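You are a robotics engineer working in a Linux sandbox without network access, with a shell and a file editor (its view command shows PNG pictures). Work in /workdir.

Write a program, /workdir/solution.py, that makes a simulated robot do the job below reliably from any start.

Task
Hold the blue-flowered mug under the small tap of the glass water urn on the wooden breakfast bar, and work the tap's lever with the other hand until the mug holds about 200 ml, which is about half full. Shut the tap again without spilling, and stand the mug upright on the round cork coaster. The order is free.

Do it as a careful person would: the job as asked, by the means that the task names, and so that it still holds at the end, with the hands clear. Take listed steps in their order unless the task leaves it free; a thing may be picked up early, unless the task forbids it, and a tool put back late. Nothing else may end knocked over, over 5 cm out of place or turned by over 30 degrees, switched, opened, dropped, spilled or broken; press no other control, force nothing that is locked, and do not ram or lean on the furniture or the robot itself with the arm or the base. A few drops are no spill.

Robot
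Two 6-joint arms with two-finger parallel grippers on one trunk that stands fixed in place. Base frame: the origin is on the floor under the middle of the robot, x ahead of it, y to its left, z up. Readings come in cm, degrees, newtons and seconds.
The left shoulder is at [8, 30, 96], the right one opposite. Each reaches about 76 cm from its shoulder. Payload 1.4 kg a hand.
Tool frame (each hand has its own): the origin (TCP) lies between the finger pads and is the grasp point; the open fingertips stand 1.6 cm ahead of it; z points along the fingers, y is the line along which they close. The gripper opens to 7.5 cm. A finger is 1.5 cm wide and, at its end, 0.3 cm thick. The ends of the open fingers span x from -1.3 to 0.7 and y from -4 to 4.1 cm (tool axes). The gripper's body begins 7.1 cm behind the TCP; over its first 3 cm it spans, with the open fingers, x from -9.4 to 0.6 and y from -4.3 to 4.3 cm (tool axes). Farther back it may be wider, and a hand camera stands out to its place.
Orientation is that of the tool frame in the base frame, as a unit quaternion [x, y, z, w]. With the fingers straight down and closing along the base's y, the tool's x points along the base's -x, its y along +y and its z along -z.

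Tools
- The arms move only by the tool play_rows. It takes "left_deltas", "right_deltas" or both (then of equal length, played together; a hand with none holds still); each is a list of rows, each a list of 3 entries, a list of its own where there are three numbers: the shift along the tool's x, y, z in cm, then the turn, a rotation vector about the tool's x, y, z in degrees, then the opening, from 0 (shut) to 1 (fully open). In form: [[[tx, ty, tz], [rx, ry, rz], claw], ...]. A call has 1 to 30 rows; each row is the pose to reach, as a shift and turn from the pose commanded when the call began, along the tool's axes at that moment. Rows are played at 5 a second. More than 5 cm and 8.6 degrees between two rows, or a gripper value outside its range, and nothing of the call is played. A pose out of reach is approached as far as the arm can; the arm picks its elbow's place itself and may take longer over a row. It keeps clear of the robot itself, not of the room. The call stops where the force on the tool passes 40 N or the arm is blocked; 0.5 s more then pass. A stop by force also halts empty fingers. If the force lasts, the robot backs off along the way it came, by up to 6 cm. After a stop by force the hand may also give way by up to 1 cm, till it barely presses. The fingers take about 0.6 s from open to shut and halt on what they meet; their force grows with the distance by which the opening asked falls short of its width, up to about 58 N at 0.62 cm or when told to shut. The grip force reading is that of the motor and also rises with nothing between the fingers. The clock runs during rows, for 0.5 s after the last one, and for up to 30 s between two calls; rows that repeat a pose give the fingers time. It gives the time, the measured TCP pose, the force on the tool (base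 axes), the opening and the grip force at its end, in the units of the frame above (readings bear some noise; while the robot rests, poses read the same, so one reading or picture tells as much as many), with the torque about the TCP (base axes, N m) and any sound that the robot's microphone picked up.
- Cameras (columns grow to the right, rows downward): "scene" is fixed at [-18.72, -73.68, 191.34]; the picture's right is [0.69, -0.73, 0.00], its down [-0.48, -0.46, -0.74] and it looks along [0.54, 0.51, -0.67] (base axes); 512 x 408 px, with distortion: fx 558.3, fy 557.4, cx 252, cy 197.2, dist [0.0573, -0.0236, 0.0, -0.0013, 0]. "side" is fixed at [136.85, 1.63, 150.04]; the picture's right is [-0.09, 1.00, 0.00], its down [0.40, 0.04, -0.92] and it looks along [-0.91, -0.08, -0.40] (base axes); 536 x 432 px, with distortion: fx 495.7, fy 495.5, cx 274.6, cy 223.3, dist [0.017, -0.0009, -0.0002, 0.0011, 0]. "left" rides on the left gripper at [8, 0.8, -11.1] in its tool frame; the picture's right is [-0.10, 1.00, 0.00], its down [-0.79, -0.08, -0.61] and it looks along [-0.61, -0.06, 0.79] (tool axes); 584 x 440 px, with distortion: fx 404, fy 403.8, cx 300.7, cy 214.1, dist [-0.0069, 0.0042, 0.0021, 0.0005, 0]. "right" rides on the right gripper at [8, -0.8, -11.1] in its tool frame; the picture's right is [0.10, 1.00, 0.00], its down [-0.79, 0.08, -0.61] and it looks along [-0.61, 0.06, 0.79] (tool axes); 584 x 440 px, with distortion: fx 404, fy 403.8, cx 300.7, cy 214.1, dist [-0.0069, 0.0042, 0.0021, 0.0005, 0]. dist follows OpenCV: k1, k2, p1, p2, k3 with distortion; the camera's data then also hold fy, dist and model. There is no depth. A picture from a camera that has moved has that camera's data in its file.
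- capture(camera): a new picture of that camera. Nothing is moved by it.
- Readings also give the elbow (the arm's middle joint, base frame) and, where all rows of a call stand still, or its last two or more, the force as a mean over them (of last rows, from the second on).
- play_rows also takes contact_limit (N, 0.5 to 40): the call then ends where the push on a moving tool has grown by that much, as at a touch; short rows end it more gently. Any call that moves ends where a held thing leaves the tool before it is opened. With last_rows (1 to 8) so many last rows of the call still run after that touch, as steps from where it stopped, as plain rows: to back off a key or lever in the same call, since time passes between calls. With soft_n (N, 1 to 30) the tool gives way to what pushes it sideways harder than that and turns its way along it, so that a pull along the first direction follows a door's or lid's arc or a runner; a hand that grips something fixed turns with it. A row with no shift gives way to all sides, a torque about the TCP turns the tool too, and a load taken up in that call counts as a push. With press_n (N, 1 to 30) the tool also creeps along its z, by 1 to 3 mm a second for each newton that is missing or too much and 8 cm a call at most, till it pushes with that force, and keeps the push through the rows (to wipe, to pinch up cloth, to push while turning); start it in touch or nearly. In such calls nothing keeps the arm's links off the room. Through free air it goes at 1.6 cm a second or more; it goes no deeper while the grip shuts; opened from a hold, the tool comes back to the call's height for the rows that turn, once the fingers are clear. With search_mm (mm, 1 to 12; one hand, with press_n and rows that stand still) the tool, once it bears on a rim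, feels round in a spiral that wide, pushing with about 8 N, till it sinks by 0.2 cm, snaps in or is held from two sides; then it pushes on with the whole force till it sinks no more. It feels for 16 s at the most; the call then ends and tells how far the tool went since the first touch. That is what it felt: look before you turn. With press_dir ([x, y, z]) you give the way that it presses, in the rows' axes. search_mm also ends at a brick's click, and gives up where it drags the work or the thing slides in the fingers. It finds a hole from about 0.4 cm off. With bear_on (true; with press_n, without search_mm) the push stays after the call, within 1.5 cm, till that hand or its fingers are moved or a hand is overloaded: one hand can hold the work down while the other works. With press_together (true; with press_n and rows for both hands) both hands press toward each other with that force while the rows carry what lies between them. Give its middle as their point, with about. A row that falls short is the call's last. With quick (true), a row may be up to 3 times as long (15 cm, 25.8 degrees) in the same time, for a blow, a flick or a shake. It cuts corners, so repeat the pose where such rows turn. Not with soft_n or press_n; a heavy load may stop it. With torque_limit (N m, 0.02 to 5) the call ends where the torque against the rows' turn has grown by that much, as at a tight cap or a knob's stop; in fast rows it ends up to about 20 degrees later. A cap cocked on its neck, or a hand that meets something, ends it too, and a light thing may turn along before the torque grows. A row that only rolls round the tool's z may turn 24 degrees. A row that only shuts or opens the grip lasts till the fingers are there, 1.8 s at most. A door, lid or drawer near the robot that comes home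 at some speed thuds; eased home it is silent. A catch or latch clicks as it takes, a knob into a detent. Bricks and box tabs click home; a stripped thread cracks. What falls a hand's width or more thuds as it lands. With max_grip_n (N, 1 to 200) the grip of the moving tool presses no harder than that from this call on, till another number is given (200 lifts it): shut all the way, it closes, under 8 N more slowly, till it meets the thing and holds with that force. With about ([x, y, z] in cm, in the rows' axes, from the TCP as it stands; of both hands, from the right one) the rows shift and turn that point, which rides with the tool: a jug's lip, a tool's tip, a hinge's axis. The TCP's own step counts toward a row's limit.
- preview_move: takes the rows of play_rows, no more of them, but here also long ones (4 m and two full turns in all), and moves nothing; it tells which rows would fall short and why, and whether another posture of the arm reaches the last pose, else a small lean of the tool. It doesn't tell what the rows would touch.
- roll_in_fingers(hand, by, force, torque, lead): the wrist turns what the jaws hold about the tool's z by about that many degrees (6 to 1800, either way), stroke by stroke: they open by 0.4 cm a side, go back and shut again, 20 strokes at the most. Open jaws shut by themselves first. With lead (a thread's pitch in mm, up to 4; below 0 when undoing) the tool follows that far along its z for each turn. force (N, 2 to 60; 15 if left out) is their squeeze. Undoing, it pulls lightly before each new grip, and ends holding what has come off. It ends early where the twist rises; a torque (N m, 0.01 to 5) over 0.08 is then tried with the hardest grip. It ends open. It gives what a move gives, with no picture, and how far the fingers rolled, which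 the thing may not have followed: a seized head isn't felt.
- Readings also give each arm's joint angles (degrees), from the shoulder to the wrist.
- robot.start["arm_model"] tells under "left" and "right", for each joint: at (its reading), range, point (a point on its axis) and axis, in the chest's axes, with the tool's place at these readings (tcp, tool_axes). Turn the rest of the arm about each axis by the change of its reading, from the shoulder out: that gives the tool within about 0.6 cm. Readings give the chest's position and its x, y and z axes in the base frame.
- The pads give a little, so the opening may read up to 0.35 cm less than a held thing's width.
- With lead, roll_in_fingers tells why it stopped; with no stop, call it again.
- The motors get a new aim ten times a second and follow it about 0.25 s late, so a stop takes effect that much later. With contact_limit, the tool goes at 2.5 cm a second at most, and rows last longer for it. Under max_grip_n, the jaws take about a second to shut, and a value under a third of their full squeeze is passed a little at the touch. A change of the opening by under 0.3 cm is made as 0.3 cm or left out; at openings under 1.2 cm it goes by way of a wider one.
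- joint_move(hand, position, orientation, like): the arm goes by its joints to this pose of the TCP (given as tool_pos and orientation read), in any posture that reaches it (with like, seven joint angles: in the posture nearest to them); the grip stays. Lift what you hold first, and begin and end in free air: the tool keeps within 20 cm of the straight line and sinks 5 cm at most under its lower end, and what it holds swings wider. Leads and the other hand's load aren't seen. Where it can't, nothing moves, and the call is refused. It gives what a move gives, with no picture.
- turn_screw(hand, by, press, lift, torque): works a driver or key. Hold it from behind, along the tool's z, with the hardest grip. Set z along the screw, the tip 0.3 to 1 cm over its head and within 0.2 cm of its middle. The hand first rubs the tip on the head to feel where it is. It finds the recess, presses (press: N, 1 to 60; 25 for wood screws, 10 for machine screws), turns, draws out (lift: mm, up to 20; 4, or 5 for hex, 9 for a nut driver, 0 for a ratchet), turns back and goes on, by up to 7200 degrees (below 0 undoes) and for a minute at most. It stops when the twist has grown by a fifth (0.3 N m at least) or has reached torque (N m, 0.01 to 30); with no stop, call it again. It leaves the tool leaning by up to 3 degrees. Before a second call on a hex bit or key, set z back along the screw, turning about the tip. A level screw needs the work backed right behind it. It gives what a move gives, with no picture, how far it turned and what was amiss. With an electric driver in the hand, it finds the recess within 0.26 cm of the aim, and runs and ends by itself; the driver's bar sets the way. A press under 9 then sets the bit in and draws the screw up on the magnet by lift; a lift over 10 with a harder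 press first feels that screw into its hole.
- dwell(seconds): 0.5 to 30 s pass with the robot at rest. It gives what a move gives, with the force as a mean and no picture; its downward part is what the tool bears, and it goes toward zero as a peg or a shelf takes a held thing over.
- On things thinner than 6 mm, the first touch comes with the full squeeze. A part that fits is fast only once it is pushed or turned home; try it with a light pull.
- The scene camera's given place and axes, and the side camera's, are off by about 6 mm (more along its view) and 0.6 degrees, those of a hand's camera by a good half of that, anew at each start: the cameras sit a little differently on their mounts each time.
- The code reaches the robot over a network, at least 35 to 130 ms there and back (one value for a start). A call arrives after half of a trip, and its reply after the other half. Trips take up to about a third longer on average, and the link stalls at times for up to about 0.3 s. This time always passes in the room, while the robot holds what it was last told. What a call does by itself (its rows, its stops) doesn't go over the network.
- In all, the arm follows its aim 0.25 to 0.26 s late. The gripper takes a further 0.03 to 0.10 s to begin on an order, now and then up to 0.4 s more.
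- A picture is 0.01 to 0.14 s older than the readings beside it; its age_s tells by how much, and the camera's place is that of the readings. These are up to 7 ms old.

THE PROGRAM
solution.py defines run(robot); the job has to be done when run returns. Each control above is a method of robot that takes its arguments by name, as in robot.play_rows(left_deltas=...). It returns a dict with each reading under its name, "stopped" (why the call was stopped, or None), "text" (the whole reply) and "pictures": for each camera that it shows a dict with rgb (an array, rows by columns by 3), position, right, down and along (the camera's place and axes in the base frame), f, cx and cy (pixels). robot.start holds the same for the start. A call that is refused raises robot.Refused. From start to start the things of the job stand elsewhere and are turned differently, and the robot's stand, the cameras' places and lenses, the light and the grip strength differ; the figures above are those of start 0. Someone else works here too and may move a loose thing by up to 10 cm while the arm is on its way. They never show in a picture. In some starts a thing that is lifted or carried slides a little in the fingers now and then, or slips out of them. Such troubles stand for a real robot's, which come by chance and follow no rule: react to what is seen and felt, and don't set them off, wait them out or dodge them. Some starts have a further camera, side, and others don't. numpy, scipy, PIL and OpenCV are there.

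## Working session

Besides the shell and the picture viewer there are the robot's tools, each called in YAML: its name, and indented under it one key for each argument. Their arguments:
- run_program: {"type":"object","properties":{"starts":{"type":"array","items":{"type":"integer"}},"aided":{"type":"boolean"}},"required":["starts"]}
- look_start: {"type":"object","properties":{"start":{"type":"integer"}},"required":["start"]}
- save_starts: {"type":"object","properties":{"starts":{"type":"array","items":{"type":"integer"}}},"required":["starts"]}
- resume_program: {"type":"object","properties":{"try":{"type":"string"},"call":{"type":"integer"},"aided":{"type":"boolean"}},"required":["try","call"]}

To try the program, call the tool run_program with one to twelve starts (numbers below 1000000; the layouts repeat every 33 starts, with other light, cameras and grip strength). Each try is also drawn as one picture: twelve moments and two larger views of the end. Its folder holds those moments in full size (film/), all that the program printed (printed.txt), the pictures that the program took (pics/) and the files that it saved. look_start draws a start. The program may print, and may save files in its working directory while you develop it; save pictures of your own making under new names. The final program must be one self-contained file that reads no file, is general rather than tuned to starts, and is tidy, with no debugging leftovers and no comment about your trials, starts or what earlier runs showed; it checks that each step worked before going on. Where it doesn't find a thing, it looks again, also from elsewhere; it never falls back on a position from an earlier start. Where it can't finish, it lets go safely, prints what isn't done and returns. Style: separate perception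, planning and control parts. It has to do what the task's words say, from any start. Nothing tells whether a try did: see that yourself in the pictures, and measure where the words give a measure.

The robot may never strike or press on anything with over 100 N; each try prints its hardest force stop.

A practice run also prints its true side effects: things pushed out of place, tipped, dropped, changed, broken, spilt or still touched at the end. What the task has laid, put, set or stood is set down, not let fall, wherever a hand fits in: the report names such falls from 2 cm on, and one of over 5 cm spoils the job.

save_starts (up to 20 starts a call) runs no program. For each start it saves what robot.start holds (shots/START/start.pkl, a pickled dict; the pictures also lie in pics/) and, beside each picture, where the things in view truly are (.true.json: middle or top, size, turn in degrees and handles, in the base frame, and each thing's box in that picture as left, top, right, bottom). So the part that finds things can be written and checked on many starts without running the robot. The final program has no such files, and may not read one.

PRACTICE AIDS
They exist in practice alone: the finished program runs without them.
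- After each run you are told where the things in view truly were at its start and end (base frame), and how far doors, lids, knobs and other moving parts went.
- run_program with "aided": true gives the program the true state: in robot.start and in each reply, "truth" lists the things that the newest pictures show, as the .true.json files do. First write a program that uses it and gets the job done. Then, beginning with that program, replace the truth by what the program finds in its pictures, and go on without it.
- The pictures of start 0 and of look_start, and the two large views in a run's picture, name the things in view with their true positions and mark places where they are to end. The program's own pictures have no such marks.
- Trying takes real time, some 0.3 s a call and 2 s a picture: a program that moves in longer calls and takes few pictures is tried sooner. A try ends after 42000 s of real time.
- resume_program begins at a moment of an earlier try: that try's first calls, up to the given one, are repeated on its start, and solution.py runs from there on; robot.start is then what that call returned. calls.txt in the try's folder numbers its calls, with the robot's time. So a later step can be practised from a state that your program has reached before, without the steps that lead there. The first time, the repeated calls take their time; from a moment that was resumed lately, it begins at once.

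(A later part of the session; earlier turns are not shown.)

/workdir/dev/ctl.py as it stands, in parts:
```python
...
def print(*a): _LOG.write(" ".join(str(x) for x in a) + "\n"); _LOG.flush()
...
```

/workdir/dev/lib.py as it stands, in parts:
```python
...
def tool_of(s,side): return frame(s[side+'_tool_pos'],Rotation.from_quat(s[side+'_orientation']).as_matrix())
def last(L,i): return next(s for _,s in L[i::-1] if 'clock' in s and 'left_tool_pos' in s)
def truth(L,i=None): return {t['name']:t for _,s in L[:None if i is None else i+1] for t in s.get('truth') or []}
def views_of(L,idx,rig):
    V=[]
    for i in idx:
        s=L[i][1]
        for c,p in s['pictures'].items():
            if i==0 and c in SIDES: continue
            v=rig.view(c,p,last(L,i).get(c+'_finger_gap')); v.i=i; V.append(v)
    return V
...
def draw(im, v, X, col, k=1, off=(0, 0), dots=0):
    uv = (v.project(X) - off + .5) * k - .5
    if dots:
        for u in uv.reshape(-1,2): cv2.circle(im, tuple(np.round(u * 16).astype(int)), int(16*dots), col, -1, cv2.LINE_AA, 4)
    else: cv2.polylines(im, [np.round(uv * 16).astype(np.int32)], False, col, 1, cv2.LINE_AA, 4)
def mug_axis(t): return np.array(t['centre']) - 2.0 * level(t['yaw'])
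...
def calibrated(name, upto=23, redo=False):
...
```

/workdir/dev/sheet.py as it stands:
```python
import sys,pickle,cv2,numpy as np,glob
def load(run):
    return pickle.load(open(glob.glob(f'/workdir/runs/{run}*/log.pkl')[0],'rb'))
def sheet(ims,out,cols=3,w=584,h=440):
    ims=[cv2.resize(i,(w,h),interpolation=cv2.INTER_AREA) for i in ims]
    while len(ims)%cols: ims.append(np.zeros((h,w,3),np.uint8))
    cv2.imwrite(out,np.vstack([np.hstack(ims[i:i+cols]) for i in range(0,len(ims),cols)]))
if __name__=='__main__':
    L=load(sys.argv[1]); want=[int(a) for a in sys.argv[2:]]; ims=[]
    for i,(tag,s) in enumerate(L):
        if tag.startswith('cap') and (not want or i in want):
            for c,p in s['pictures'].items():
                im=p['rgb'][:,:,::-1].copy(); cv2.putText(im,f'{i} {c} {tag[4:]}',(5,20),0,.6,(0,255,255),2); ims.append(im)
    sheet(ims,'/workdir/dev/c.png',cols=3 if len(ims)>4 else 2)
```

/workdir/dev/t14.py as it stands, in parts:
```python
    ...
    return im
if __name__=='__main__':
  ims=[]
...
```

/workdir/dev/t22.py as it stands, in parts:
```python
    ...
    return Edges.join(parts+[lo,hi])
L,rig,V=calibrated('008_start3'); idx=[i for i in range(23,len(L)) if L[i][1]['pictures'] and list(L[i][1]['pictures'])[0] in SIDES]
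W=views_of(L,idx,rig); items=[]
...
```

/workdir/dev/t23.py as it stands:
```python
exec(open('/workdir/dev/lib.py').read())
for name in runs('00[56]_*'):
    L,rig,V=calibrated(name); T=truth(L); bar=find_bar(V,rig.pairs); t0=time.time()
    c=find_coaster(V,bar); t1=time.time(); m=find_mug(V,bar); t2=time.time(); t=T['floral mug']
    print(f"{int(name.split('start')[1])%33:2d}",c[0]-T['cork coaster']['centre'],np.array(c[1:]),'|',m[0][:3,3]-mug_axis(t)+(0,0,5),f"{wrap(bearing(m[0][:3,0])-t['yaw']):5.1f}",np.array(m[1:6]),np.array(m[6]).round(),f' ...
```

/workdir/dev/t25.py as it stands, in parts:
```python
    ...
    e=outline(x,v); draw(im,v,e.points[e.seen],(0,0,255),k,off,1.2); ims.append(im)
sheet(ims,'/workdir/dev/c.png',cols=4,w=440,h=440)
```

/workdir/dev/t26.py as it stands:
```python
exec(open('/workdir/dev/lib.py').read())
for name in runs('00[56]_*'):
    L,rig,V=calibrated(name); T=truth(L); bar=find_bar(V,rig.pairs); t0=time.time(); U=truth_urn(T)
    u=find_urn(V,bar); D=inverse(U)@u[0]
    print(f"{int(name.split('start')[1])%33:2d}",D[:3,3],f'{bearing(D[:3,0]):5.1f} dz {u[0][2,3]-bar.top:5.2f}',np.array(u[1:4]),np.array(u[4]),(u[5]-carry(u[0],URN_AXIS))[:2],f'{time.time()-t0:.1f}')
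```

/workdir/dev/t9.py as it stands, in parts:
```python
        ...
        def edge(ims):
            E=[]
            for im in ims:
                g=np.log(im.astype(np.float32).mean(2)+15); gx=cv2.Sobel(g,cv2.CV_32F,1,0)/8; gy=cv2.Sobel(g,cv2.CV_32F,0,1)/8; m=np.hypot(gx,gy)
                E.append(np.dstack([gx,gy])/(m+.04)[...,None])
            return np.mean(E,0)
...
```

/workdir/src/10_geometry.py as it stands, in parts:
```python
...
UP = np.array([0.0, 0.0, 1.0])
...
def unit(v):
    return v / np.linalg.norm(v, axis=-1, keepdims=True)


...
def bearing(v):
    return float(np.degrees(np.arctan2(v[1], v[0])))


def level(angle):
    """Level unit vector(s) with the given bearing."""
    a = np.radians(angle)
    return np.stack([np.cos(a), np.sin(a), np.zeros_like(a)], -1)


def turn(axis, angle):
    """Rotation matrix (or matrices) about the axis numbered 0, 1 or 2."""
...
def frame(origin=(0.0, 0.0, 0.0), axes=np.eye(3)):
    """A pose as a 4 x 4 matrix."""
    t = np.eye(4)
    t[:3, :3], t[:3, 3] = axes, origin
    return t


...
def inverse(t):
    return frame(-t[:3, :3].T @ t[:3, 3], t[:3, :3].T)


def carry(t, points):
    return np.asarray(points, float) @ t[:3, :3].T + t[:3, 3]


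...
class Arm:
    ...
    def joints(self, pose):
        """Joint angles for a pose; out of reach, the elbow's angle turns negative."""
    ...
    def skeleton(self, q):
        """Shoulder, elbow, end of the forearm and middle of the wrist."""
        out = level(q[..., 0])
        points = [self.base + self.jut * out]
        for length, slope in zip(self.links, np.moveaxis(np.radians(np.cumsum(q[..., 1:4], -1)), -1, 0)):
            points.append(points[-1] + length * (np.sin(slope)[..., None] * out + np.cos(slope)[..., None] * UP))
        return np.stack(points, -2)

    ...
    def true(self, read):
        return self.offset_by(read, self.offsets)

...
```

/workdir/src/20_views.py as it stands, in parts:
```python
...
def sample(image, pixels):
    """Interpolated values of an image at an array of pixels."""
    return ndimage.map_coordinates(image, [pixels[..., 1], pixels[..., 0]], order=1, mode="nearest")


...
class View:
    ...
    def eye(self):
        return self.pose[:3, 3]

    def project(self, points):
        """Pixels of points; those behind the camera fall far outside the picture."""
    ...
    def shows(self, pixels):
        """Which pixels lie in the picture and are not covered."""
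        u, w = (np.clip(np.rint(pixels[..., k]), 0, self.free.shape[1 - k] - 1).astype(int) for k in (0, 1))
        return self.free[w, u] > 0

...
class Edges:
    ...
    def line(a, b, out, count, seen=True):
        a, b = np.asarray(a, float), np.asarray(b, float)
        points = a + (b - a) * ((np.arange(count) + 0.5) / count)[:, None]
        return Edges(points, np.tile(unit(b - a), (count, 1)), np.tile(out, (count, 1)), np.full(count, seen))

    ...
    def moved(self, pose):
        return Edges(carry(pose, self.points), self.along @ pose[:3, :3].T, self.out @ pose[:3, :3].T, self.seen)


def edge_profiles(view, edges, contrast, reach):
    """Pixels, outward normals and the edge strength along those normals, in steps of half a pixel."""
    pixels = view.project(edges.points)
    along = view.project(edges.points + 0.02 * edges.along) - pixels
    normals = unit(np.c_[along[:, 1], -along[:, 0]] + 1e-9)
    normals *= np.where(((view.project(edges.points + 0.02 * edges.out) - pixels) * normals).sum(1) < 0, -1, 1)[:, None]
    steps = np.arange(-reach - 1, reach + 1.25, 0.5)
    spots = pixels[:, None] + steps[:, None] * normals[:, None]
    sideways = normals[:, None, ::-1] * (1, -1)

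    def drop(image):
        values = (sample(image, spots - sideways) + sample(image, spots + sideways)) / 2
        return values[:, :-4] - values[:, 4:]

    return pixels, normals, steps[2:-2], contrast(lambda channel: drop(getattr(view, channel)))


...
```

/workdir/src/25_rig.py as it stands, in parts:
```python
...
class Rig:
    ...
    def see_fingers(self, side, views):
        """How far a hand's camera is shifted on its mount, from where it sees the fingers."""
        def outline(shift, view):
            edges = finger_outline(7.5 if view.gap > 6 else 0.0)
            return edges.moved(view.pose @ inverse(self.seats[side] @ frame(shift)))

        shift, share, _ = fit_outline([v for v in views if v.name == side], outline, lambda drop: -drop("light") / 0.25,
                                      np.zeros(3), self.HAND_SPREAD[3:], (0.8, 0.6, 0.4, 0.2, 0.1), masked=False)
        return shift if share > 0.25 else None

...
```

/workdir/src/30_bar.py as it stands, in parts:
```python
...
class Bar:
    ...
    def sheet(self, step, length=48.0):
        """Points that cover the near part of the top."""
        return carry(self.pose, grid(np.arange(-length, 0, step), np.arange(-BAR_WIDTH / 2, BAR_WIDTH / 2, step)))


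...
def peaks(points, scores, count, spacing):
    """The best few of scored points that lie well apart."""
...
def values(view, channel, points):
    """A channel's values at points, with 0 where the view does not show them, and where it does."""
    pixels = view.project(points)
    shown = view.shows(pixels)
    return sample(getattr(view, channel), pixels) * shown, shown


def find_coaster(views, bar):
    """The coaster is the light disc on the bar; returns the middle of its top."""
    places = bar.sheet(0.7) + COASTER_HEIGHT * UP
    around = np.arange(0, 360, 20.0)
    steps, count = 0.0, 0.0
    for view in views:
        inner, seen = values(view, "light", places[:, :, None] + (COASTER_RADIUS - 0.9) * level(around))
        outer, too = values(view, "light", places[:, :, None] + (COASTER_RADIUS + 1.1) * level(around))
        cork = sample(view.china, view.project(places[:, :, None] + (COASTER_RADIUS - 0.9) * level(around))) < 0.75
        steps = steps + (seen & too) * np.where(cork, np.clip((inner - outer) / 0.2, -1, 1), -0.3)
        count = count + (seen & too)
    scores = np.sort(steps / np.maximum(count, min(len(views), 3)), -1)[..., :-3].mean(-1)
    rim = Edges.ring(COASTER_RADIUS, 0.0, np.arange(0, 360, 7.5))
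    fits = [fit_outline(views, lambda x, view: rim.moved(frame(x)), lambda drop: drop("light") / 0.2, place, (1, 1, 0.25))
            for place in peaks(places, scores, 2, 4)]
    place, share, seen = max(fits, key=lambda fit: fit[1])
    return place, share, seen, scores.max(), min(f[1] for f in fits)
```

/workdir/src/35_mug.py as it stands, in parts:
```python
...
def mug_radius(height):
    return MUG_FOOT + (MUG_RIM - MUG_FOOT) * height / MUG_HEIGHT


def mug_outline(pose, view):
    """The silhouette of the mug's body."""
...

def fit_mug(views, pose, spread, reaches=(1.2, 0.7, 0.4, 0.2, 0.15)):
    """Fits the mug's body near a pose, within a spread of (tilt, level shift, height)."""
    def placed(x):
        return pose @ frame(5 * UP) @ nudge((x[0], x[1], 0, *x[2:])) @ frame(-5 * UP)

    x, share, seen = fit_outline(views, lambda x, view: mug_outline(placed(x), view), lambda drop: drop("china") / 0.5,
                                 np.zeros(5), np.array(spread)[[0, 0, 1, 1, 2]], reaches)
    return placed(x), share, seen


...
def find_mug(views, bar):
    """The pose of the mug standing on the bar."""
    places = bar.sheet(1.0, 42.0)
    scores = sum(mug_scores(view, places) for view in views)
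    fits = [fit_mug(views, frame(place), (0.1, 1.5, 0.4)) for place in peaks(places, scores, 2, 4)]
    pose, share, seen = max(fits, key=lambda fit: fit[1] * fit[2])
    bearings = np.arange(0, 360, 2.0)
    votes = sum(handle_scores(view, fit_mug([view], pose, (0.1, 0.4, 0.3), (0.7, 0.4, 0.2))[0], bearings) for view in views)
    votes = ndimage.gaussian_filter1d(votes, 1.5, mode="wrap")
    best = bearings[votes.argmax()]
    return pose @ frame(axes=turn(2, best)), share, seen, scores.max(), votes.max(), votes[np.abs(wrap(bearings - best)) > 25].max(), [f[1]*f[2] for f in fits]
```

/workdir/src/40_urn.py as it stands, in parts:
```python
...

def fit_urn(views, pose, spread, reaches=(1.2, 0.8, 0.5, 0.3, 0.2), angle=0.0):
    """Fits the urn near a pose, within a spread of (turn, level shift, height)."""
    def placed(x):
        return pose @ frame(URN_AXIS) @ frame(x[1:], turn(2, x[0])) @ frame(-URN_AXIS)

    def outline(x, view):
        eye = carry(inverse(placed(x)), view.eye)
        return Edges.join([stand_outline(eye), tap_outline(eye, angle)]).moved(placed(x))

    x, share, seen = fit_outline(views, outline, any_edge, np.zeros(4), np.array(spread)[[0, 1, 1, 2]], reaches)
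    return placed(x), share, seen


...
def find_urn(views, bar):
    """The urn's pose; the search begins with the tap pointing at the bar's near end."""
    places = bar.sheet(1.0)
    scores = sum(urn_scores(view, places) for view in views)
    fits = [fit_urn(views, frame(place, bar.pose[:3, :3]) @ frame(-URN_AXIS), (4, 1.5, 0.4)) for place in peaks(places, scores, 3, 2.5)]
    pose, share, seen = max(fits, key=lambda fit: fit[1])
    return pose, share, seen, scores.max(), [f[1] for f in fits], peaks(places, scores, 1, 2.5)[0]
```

```bash
cd /workdir; python3 - <<'E'
s=open('/workdir/src/20_views.py').read()
a=s.index('def edge_profiles')
s=s[:a]+'''def edge_profiles(view, edges, contrast, steps):
    """The outline's pixels, its outward normals, and the edge strength at steps of half a pixel along those."""
    pixels = view.project(edges.points)
    along = view.project(edges.points + 0.02 * edges.along) - pixels
    normals = unit(np.c_[along[:, 1], -along[:, 0]] + 1e-9)
    normals *= np.where(((view.project(edges.points + 0.02 * edges.out) - pixels) * normals).sum(1) < 0, -1, 1)[:, None]
    spots = pixels[:, None] + np.arange(steps[0] - 1, steps[-1] + 1.25, 0.5)[:, None] * normals[:, None]
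    sideways = normals[:, None, ::-1] * (1, -1)

    def drop(channel):
        image = getattr(view, channel)
        profile = (sample(image, spots - sideways) + sample(image, spots + sideways)) / 2
        return profile[:, :-4] - profile[:, 4:]

    return pixels, normals, np.clip(contrast(drop), 0, 4)


def fit_outline(views, outline, contrast, spread, reaches=(0.7, 0.5, 0.3, 0.2, 0.15), masked=True):
    """Adjusts parameters from zero till outline(parameters, view) lies on edges in the pictures.

    contrast(drop) rates an edge from drop(channel), a channel's fall on the way out; 1 is a clear edge.
    The parameters with a spread of 1 or more are first searched over. The reaches are search widths in cm.
    Returns the parameters, the share of the visible outline that lies on an edge, and how many of its points are visible.
    """
    spread = np.asarray(spread, float)

    def measure(x, reach):
        for view in views:
            edges = outline(x, view)
            seen = edges.seen & (view.shows(view.project(edges.points)) | (not masked))
            if seen.sum() >= 4:
                per_cm = view.lens[0, 0] / np.linalg.norm(edges.points[seen].mean(0) - view.eye)
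                wide = int(np.clip(np.ceil(reach * per_cm), 3, 120))
                steps = np.arange(-wide, wide + 0.25, 0.5)
                pixels, normals, strength = edge_profiles(view, edges, contrast, steps)
                moves = [view.project(outline(x + 1e-3 * d, view).points) - pixels for d in np.diag(spread)]
                yield 1e3 * np.stack([(m * normals).sum(1) for m in moves], 1)[seen], steps, strength[seen], per_cm

    x = np.zeros(len(spread))
    if (spread >= 1).any():
        trials = np.array(list(itertools.product(*(np.arange(-2, 2.1, 0.2) if s >= 1 else [0] for s in spread))))
        votes = -1.5 * (trials ** 2).sum(1)
        for slopes, steps, strength, per_cm in measure(x, 4.0):
            strength = ndimage.maximum_filter1d(np.minimum(strength, 1), 2 * int(0.25 * per_cm) + 3, 1)
            index = np.clip(np.rint(2 * (slopes @ trials.T - steps[0])), 0, len(steps) - 1).astype(int)
            votes += np.take_along_axis(strength, index, 1).sum(0)
        x = trials[votes.argmax()] * spread
    share, count = 0.0, 0
    for reach in reaches:
        rows = []
        for slopes, steps, strength, per_cm in measure(x, reach):
            best = (np.sqrt(strength) * np.exp(-0.5 * (steps / steps[-1]) ** 2)).argmax(1)
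            near = strength ** 2 * (np.abs(steps - steps[best, None]) <= 1.5) + 1e-9
            rows.append((slopes, (near * steps).sum(1) / near.sum(1), np.minimum(strength[np.arange(len(best)), best], 1),
                         np.full(len(best), max(0.25 * steps[-1], 0.06 * per_cm, 1.0))))
        if not rows:
            return x, 0.0, 0
        slopes, gaps, weights, scales = map(np.concatenate, zip(*rows))
        step = np.zeros(len(x))
        for widen in (3, 2, 1, 1, 1):
            w = weights / (1 + ((gaps - slopes @ step) / (scales * widen)) ** 2) ** 2 / (2 * scales) ** 2
            step = np.linalg.solve((slopes.T * w) @ slopes + np.eye(len(x)), slopes.T @ (w * gaps) - x / spread)
        x = x + step * spread
        share, count = float(np.mean(weights * (np.abs(gaps - slopes @ step) < 1.5 * scales))), len(gaps)
    return x, share, count
'''
s=s.replace('''def fit_outline(views, outline, contrast, spread, reaches=(0.7, 0.5, 0.3, 0.2, 0.15), masked=True):''','''def fit_outline(views, outline, contrast, spread, searched=(), reaches=(0.7, 0.5, 0.3, 0.2, 0.15), masked=True):''')
s=s.replace("The parameters with a spread of 1 or more are first searched over.","The searched parameters are first tried over twice their spread.")
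s=s.replace("if (spread >= 1).any():","if searched:").replace("np.arange(-2, 2.1, 0.2) if s >= 1 else [0] for s in spread","np.arange(-2, 2.1, 0.2) if k in searched else [0] for k in range(len(x))")
open('/workdir/src/20_views.py','w').write(s)
s=open('/workdir/src/25_rig.py').read()
s=s.replace("np.zeros(3), self.HAND_SPREAD[3:], (0.8, 0.6, 0.4, 0.2, 0.1), masked=False)","self.HAND_SPREAD[3:], reaches=(0.8, 0.6, 0.4, 0.2, 0.1), masked=False)")
open('/workdir/src/25_rig.py','w').write(s)
s=open('/workdir/src/30_bar.py').read()
a=s.index("    fits = [fit_outline(views, lambda x, view: rim")
s=s[:a]+'''    place = places.reshape(-1, 3)[scores.argmax()]
    shift, share, seen = fit_outline(views, lambda x, view: rim.moved(frame(place + x)), lambda drop: drop("light") / 0.2,
                                     (0.8, 0.8, 0.25), (0, 1))
    return place + shift, share, seen, scores.max()
'''
open('/workdir/src/30_bar.py','w').write(s)
s=open('/workdir/src/35_mug.py').read()
s=s.replace("def fit_mug(views, pose, spread, reaches=(1.2, 0.7, 0.4, 0.2, 0.15)):","def fit_mug(views, pose, spread):")
s=s.replace("np.zeros(5), np.array(spread)[[0, 0, 1, 1, 2]], reaches)","np.array(spread)[[0, 0, 1, 1, 2]], (2, 3, 4))")
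s=s.replace("(0.1, 0.4, 0.3), (0.7, 0.4, 0.2))","(0.1, 0.4, 0.3))")
open('/workdir/src/35_mug.py','w').write(s)
s=open('/workdir/src/40_urn.py').read()
s=s.replace("spread, reaches=(1.2, 0.8, 0.5, 0.3, 0.2), angle=0.0","spread, angle=0.0").replace("np.zeros(4), np.array(spread)[[0, 1, 1, 2]], reaches)","np.array(spread)[[0, 1, 1, 2]], (1, 2, 3))").replace("peaks(places, scores, 3, 2.5)","peaks(places, scores, 2, 4)")
open('/workdir/src/40_urn.py','w').write(s)
E
python3 dev/t26.py | awk 'NR%3==1'; python3 dev/t23.py | awk 'NR%3==1'
cat > dev/t28.py <<'E'
exec(open('/workdir/dev/lib.py').read())
_,rig,_=calibrated('008_start3'); items=[]
for name,idx in (('012_start3',(32,60,89,119,146)),('013_start3',(19,33,35,49,71,93))):
    L=load(name)
    for v in views_of(L,idx,rig):
        t=truth(L,v.i)['floral mug']; items.append((v,frame(mug_axis(t)-5*UP,turn(2,float(t['yaw']))),name))
if __name__=='__main__':
  ims=[]
  for v,M,name in items:
    P,sh,n=fit_mug([v],M,(2,1,.7)); print(name,v.i,P[:3,3]-M[:3,3],P[:2,2]*57,round(sh,2),n,carry(inverse(P),v.eye))
    C=carry(P,8*UP); c=v.project(C); h=int(v.lens[0,0]*6/np.linalg.norm(C-v.eye)); off=c-h; k=440/(2*h)
    im=cv2.warpAffine(v.rgb[:,:,::-1],np.array([[k,0,(-off[0]+.5)*k-.5],[0,k,(-off[1]+.5)*k-.5]]),(440,440),flags=cv2.INTER_CUBIC)
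    draw(im,v,mug_outline(P,v).points,(0,0,255),k,off,1.2); cv2.putText(im,f'{name[:3]} {v.i}',(5,25),0,.9,(0,255,255),2); ims.append(im)
  sheet(ims,'/workdir/dev/c.png',cols=4,w=440,h=440)
E
python3 dev/t28.py
```

```text
 0 [-1.21 -0.69 -0.24]   0.2 dz  0.09 [   0.53 1507.     13.63] [0.53 0.42] [-0.32 -0.5 ] 1.3
 3 [-0.17 -0.32 -0.41]   0.2 dz -0.19 [   0.6  1684.     10.87] [0.6  0.27] [-1.81 -2.21] 1.3
 6 [ 0.85  0.71 -0.48]  -0.1 dz  0.04 [   0.54 1587.     12.23] [0.54 0.5 ] [ 0.51 -0.58] 1.2
 9 [-0.22 -0.33 -0.29]  -0.8 dz  0.42 [   0.61 1666.     14.35] [0.61 0.48] [ 2.52 -0.25] 1.3
12 [ 0.02  0.19 -0.14]   0.3 dz -0.32 [   0.58 1486.     13.12] [0.58 0.35] [-2.49 -1.58] 1.3
16 [ 0.05 -0.53 -0.17]  -0.3 dz  0.23 [   0.53 1294.     12.79] [0.53 0.53] [-0.6  -1.39] 1.4
19 [-0.57 -0.38 -0.12]   1.9 dz  0.21 [   0.52 1341.     14.93] [0.52 0.4 ] [-1.21 -0.21] 1.2
29 [ 0.94 -0.08 -0.37]  -0.4 dz  0.09 [   0.49 1429.     12.77] [0.49 0.49] [-2.36 -1.26] 1.3
 0 [ 0.47  1.   -0.16] [  0.49 599.     0.96] | [ 1.6   1.13 -0.19]   0.0 [  0.35 542.     6.05   0.32  -0.31] [192. 189.] 0.4 0.8
 3 [-0.4   0.46  0.  ] [  0.6  461.     0.86] | [-0.58  0.22  0.2 ]   2.0 [  0.41 697.     9.13   1.85  -0.99] [284. 261.] 0.4 0.9
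 6 [-1.17 -0.76 -0.12] [  0.54 592.     0.8 ] | [-1.63 -0.75 -0.09]  -1.0 [  0.41 753.    10.16   0.58  -0.4 ] [308. 305.] 0.4 0.9
 9 [0.14 0.33 0.04] [  0.72 454.     0.96] | [-0.21  0.09 -0.08]  -1.0 [  0.43 763.    10.15   1.94  -0.81] [326. 326.] 0.4 0.9
12 [-0.23 -0.07 -0.02] [  0.56 553.     0.81] | [ 0.16 -0.05 -0.06]   2.0 [  0.41 509.     5.75   0.39  -0.32] [208. 206.] 0.4 0.7
16 [-0.39  0.4   0.25] [  0.6  360.     0.97] | [-0.03  0.36 -0.12]   0.0 [  0.43 695.     9.4    0.66  -0.93] [300. 283.] 0.4 0.7
19 [ 0.01  0.28 -0.05] [  0.53 549.     0.97] | [1.24 0.13 0.17]  -2.0 [  0.39 441.     4.91   0.65  -0.09] [170. 171.] 0.4 0.7
29 [-1.42  0.16 -0.12] [  0.64 589.     0.88] | [-1.25 -0.35 -0.21]  -1.0 [  0.31 753.     8.47   0.97  -0.55] [224. 231.] 0.4 0.8
012_start3 32 [ 0.01 -0.19  0.7 ] [ 0.08 -1.71] 0.84 78 [-5.58 13.98 26.57]
012_start3 60 [ 0.02 -0.24  0.77] [-0.07 -1.69] 0.87 79 [-5.48 14.25 26.82]
012_start3 89 [ 0.04 -0.22  0.76] [-0.26 -1.64] 0.84 80 [-5.64 14.27 26.7 ]
012_start3 119 [ 0.03 -0.21  0.72] [ 0.14 -1.82] 0.85 76 [-5.69 14.03 26.78]
012_start3 146 [ 0.08 -0.24  0.76] [-0.42 -1.84] 0.86 78 [-5.51 14.1  26.54]
013_start3 19 [ 0.09 -0.23  0.74] [-0.41 -1.68] 0.87 79 [-5.41 13.92 27.12]
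013_start3 33 [ 0.04 -0.15  0.88] [-0.03 -1.88] 0.88 77 [-5.46 13.92 27.24]
013_start3 35 [-0.2   0.14  0.62] [ 0.61 -2.08] 0.85 82 [-6.51 17.91 22.23]
013_start3 49 [-0.06 -0.13  0.71] [-0.04 -1.76] 0.86 77 [-5.58 13.99 27.61]
013_start3 71 [-0.03 -0.26  0.8 ] [-0.01 -1.73] 0.85 79 [-5.48 14.01 27.44]
013_start3 93 [-0.08 -0.19  0.83] [-0.07 -1.5 ] 0.53 78 [-5.69 13.85 27.26]
```

View /workdir/dev/c.png

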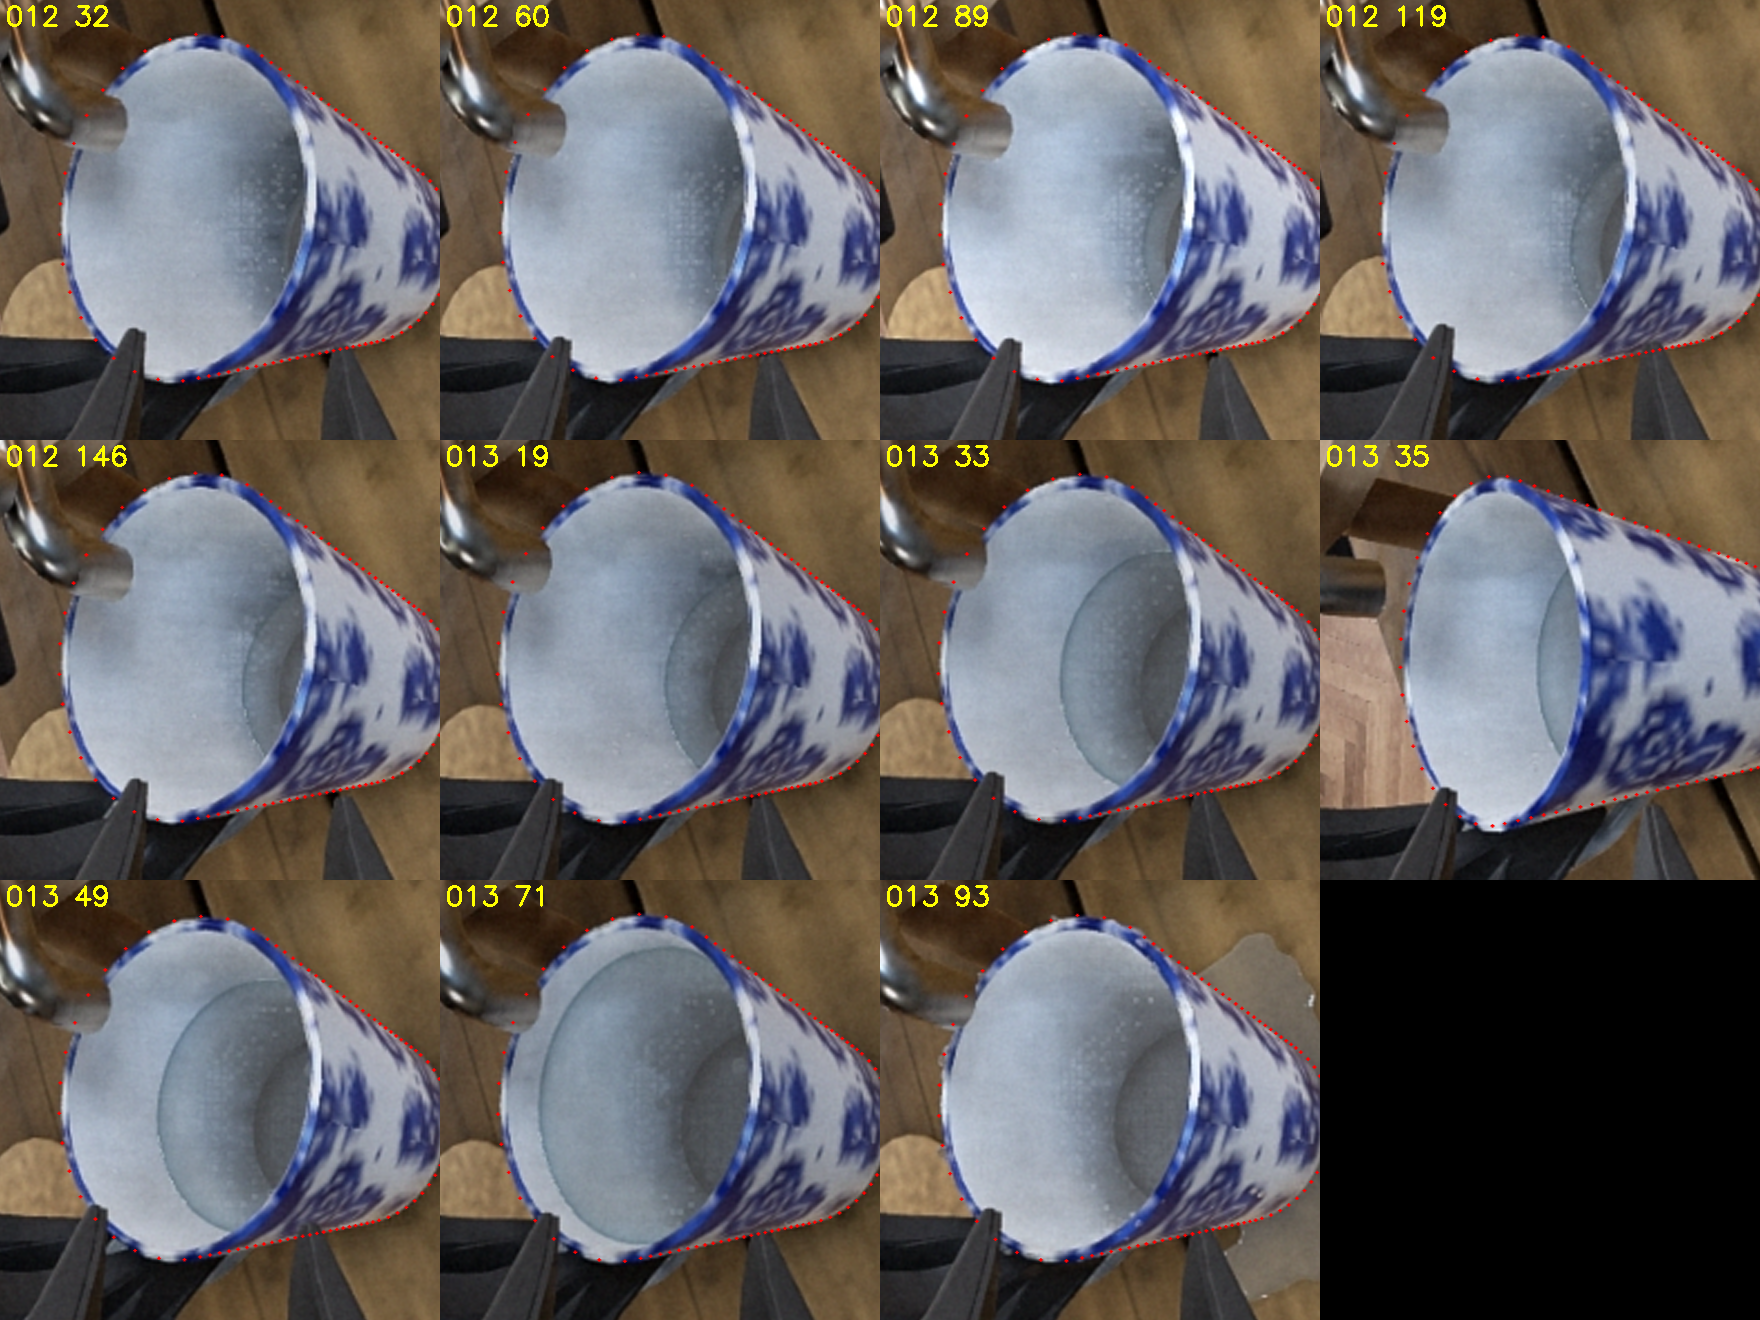

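```bash
cd /workdir; cat > dev/t29.py <<'E'
__name__='x'; exec(open('/workdir/dev/t28.py').read())
def wall(v,P):
    eye=carry(inverse(P),v.eye); hs=np.arange(0.3,10,.05); az=bearing(eye)+180+np.linspace(-80,80,65)
    up=P[2,:3]; out=level(az); r=mug_radius(hs)[:,None]-MUG_WALL
    z=hs[:,None]-r*(out@up)/up[2]; pts=(mug_radius(z)-MUG_WALL)[...,None]*out+z[...,None]*UP
    hit=pts+(eye-pts)*((MUG_HEIGHT-pts[...,2:])/(eye[2]-pts[...,2:])); ok=(np.hypot(hit[...,0],hit[...,1])<MUG_RIM-MUG_WALL-.2)
    return hs,carry(P,pts),ok
ims=[]
for v,M,name in items:
    P,sh,n=fit_mug([v],M,(2,1,.7)); hs,pts,ok=wall(v,P); li,sh=values(v,'light',pts); co=values(v,'cool',pts)[0]; gr=values(v,'green',pts)[0]; ok&=sh
    d=lambda a,k:np.r_[np.zeros((k,65)),a[2*k:]-a[:-2*k],np.zeros((k,65))]; okk=ndimage.minimum_filter1d(ok,9,0)
    dl=np.where(okk,d(li,3),np.nan); import warnings; warnings.simplefilter('ignore')
    m=np.nan_to_num(np.nanmedian(dl,1))*(okk.sum(1)>=10); mg=np.nan_to_num(np.nanmedian(np.where(okk,-d(gr,4),np.nan),1))*(okk.sum(1)>=10)
    im=cv2.cvtColor(np.clip(128+(li-cv2.GaussianBlur(li,(0,0),6))*900,0,255).astype(np.uint8)*ok,cv2.COLOR_GRAY2BGR)[::-1]
    im=np.hstack([cv2.resize(im,(195,388),interpolation=cv2.INTER_NEAREST),np.zeros((388,240,3),np.uint8)])
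    for a,c in ((m,(0,255,255)),(mg,(0,255,0))): cv2.polylines(im,[np.c_[260+a*1200,(10-hs)*40].astype(np.int32)],False,c,1)
    cv2.line(im,(260,0),(260,388),(90,90,90)); cv2.putText(im,f'{name[:3]} {v.i}',(5,380),0,.6,(0,255,255),1); ims.append(im)
    pk=[k for k in range(1,len(m)-1) if m[k]>0.025 and m[k]==m[max(k-8,0):k+9].max()]; print(name,v.i,[(round(hs[k],2).item(),round(m[k],3).item()) for k in pk])
sheet(ims,'/workdir/dev/c.png',cols=4,w=435,h=388)
E
python3 dev/t29.py
```

```text
012_start3 32 [(0.65, 0.038), (1.25, 0.054), (1.7, 0.061), (2.4, 0.07), (3.35, 0.049)]
012_start3 60 [(0.7, 0.12), (1.65, 0.072), (2.45, 0.064), (3.05, 0.052)]
012_start3 89 [(0.85, 0.128), (2.05, 0.094), (2.65, 0.063)]
012_start3 119 [(1.0, 0.135), (2.55, 0.093), (3.6, 0.052)]
012_start3 146 [(1.2, 0.113), (3.05, 0.129)]
013_start3 19 [(1.4, 0.1), (1.9, 0.067), (3.65, 0.138)]
013_start3 33 [(1.85, 0.105), (2.45, 0.061), (3.3, 0.058), (5.65, 0.177)]
013_start3 35 [(4.75, 0.045), (5.7, 0.211), (9.25, 0.025)]
013_start3 49 [(2.15, 0.122), (3.2, 0.052), (3.85, 0.046), (4.6, 0.043), (6.55, 0.184)]
013_start3 71 [(2.75, 0.095), (3.35, 0.061), (4.1, 0.047), (4.85, 0.038), (5.45, 0.041), (8.8, 0.186)]
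013_start3 93 [(3.15, 0.121), (4.6, 0.051), (5.25, 0.044)]
```

View /workdir/dev/c.png

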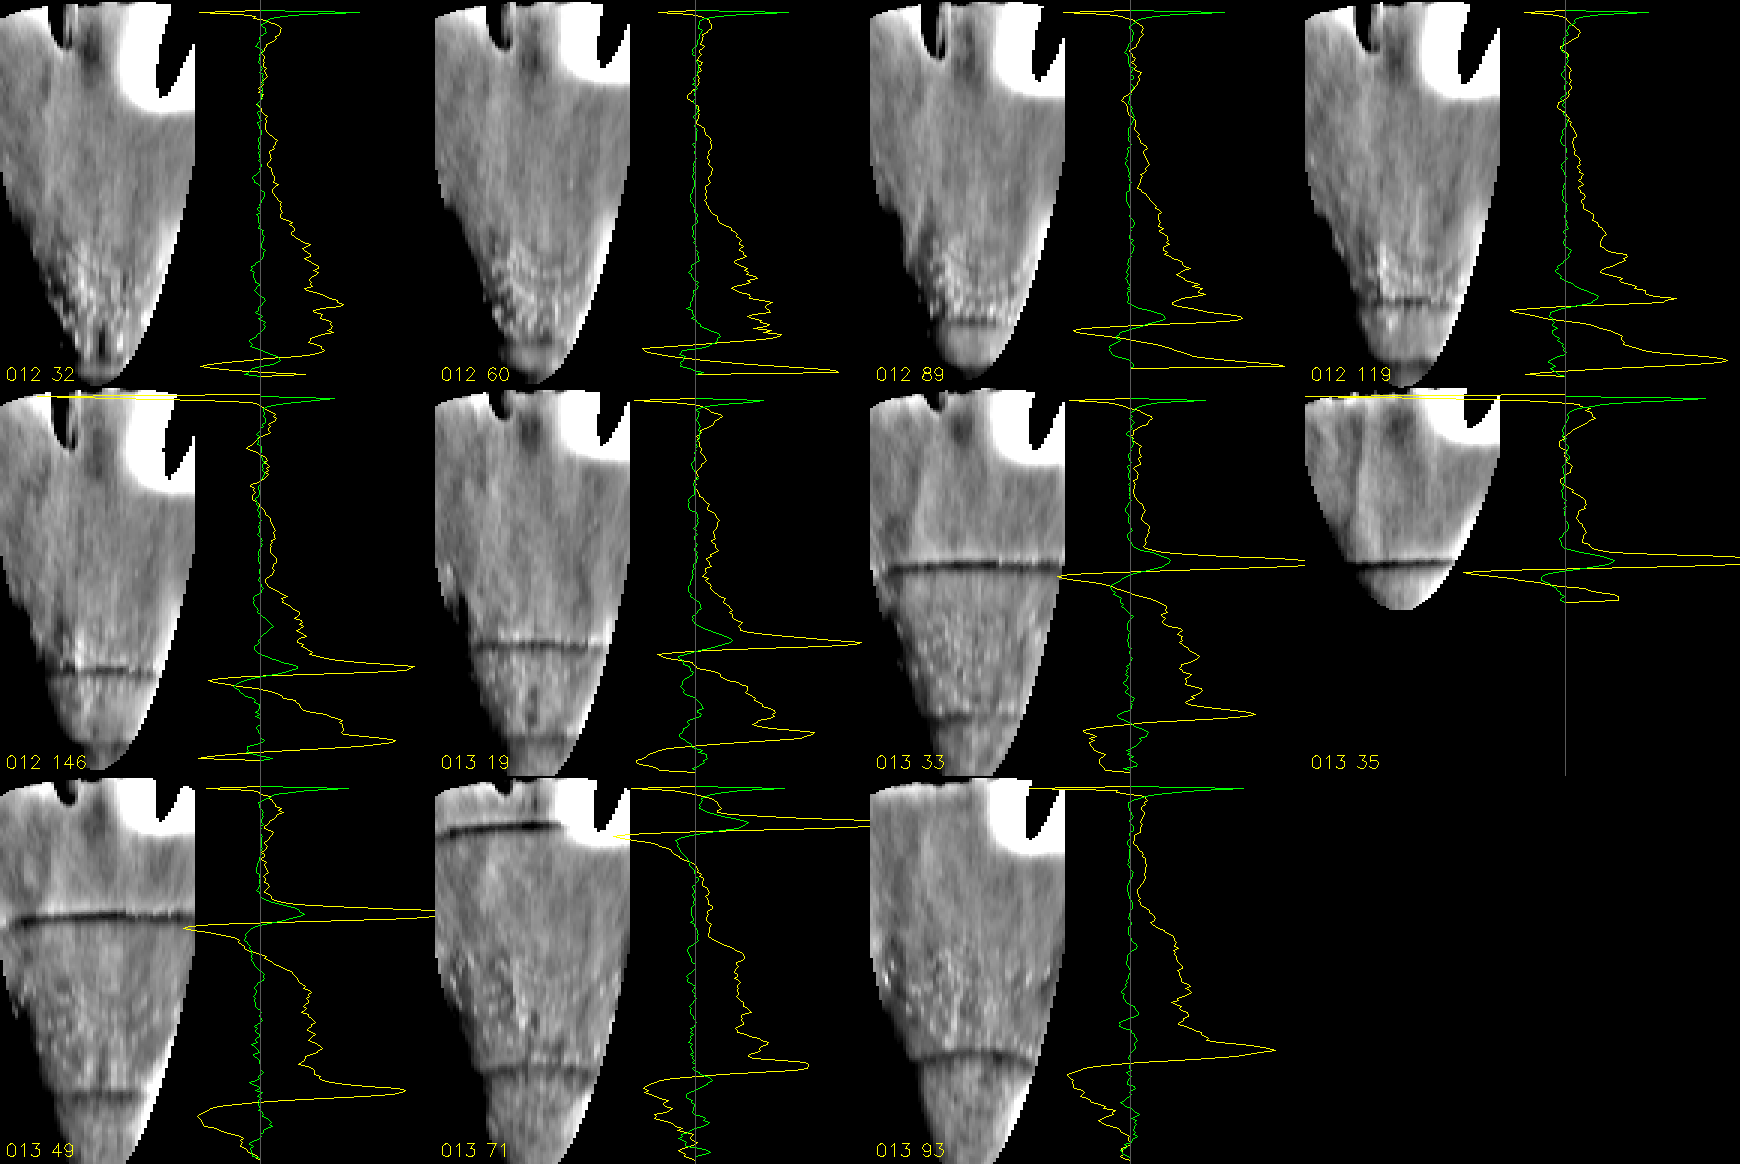

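```bash
cd /workdir; cat > dev/t30.py <<'E'
exec(open('/workdir/dev/lib.py').read())
ims=[]
def add(L,rig,v,i,side,size=22):
    T=rig.arms[side].true(tool_of(last(L,i),side)); C=carry(T,(0,0,-10)); c=v.project(C); h=v.lens[0,0]*size/np.linalg.norm(C-v.eye); off=c-h; k=580/(2*h)
    im=cv2.warpAffine(np.clip(v.rgb[:,:,::-1]*1.7,0,255).astype(np.uint8),np.array([[k,0,(-off[0]+.5)*k-.5],[0,k,(-off[1]+.5)*k-.5]]),(580,580),flags=cv2.INTER_CUBIC)
    for a,col in zip(np.eye(3),((0,0,255),(0,255,0),(255,100,0))): draw(im,v,carry(T,[0*a,3*a]),col,k,off)
    draw(im,v,rig.arms[side].skeleton(rig.arms[side].joints(T)),(0,255,255),k,off)
    sp=[(p,r) for p,r in zip(carry(T,S[:,:3]),S[:,3])]
    for p,r in sp: cv2.circle(im,tuple(((v.project(p)-off)*k).astype(int)),int(k*r*v.lens[0,0]/np.linalg.norm(p-v.eye)),(255,0,255),1)
    ims.append(im); print(i,v.name,side,carry(inverse(T),v.eye))
S=np.array([(8,0,-11.1,2.8),(-4.4,0,-16.6,3.5),(-4.4,0,-10,4.5)])
L,rig,V=calibrated('005_start33'); add(L,rig,V[0],0,'left'); add(L,rig,V[0],0,'right'); add(L,rig,V[1],0,'left')
L,rig,V=calibrated('008_start3'); W=views_of(L,[i for i in range(23,len(L)) if L[i][1]['pictures']],rig); sc=[v for v in W if v.name=='scene']
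add(L,rig,sc[3],sc[3].i,'right'); add(L,rig,sc[-1],sc[-1].i,'left'); add(L,rig,sc[8],sc[8].i,'right')
sheet(ims,'/workdir/dev/c.png',cols=3,w=580,h=580)
E
python3 dev/t30.py
```

```text
0 scene left [ 24.06 -86.81 -88.8 ]
0 scene right [ 15.37 -30.41 -84.52]
0 side left [-101.46  -12.47  -52.7 ]
40 scene right [-18.3  -26.63 -74.49]
84 scene left [-71.31 -72.08  -1.39]
52 scene right [-25.26 -60.12 -70.22]
```

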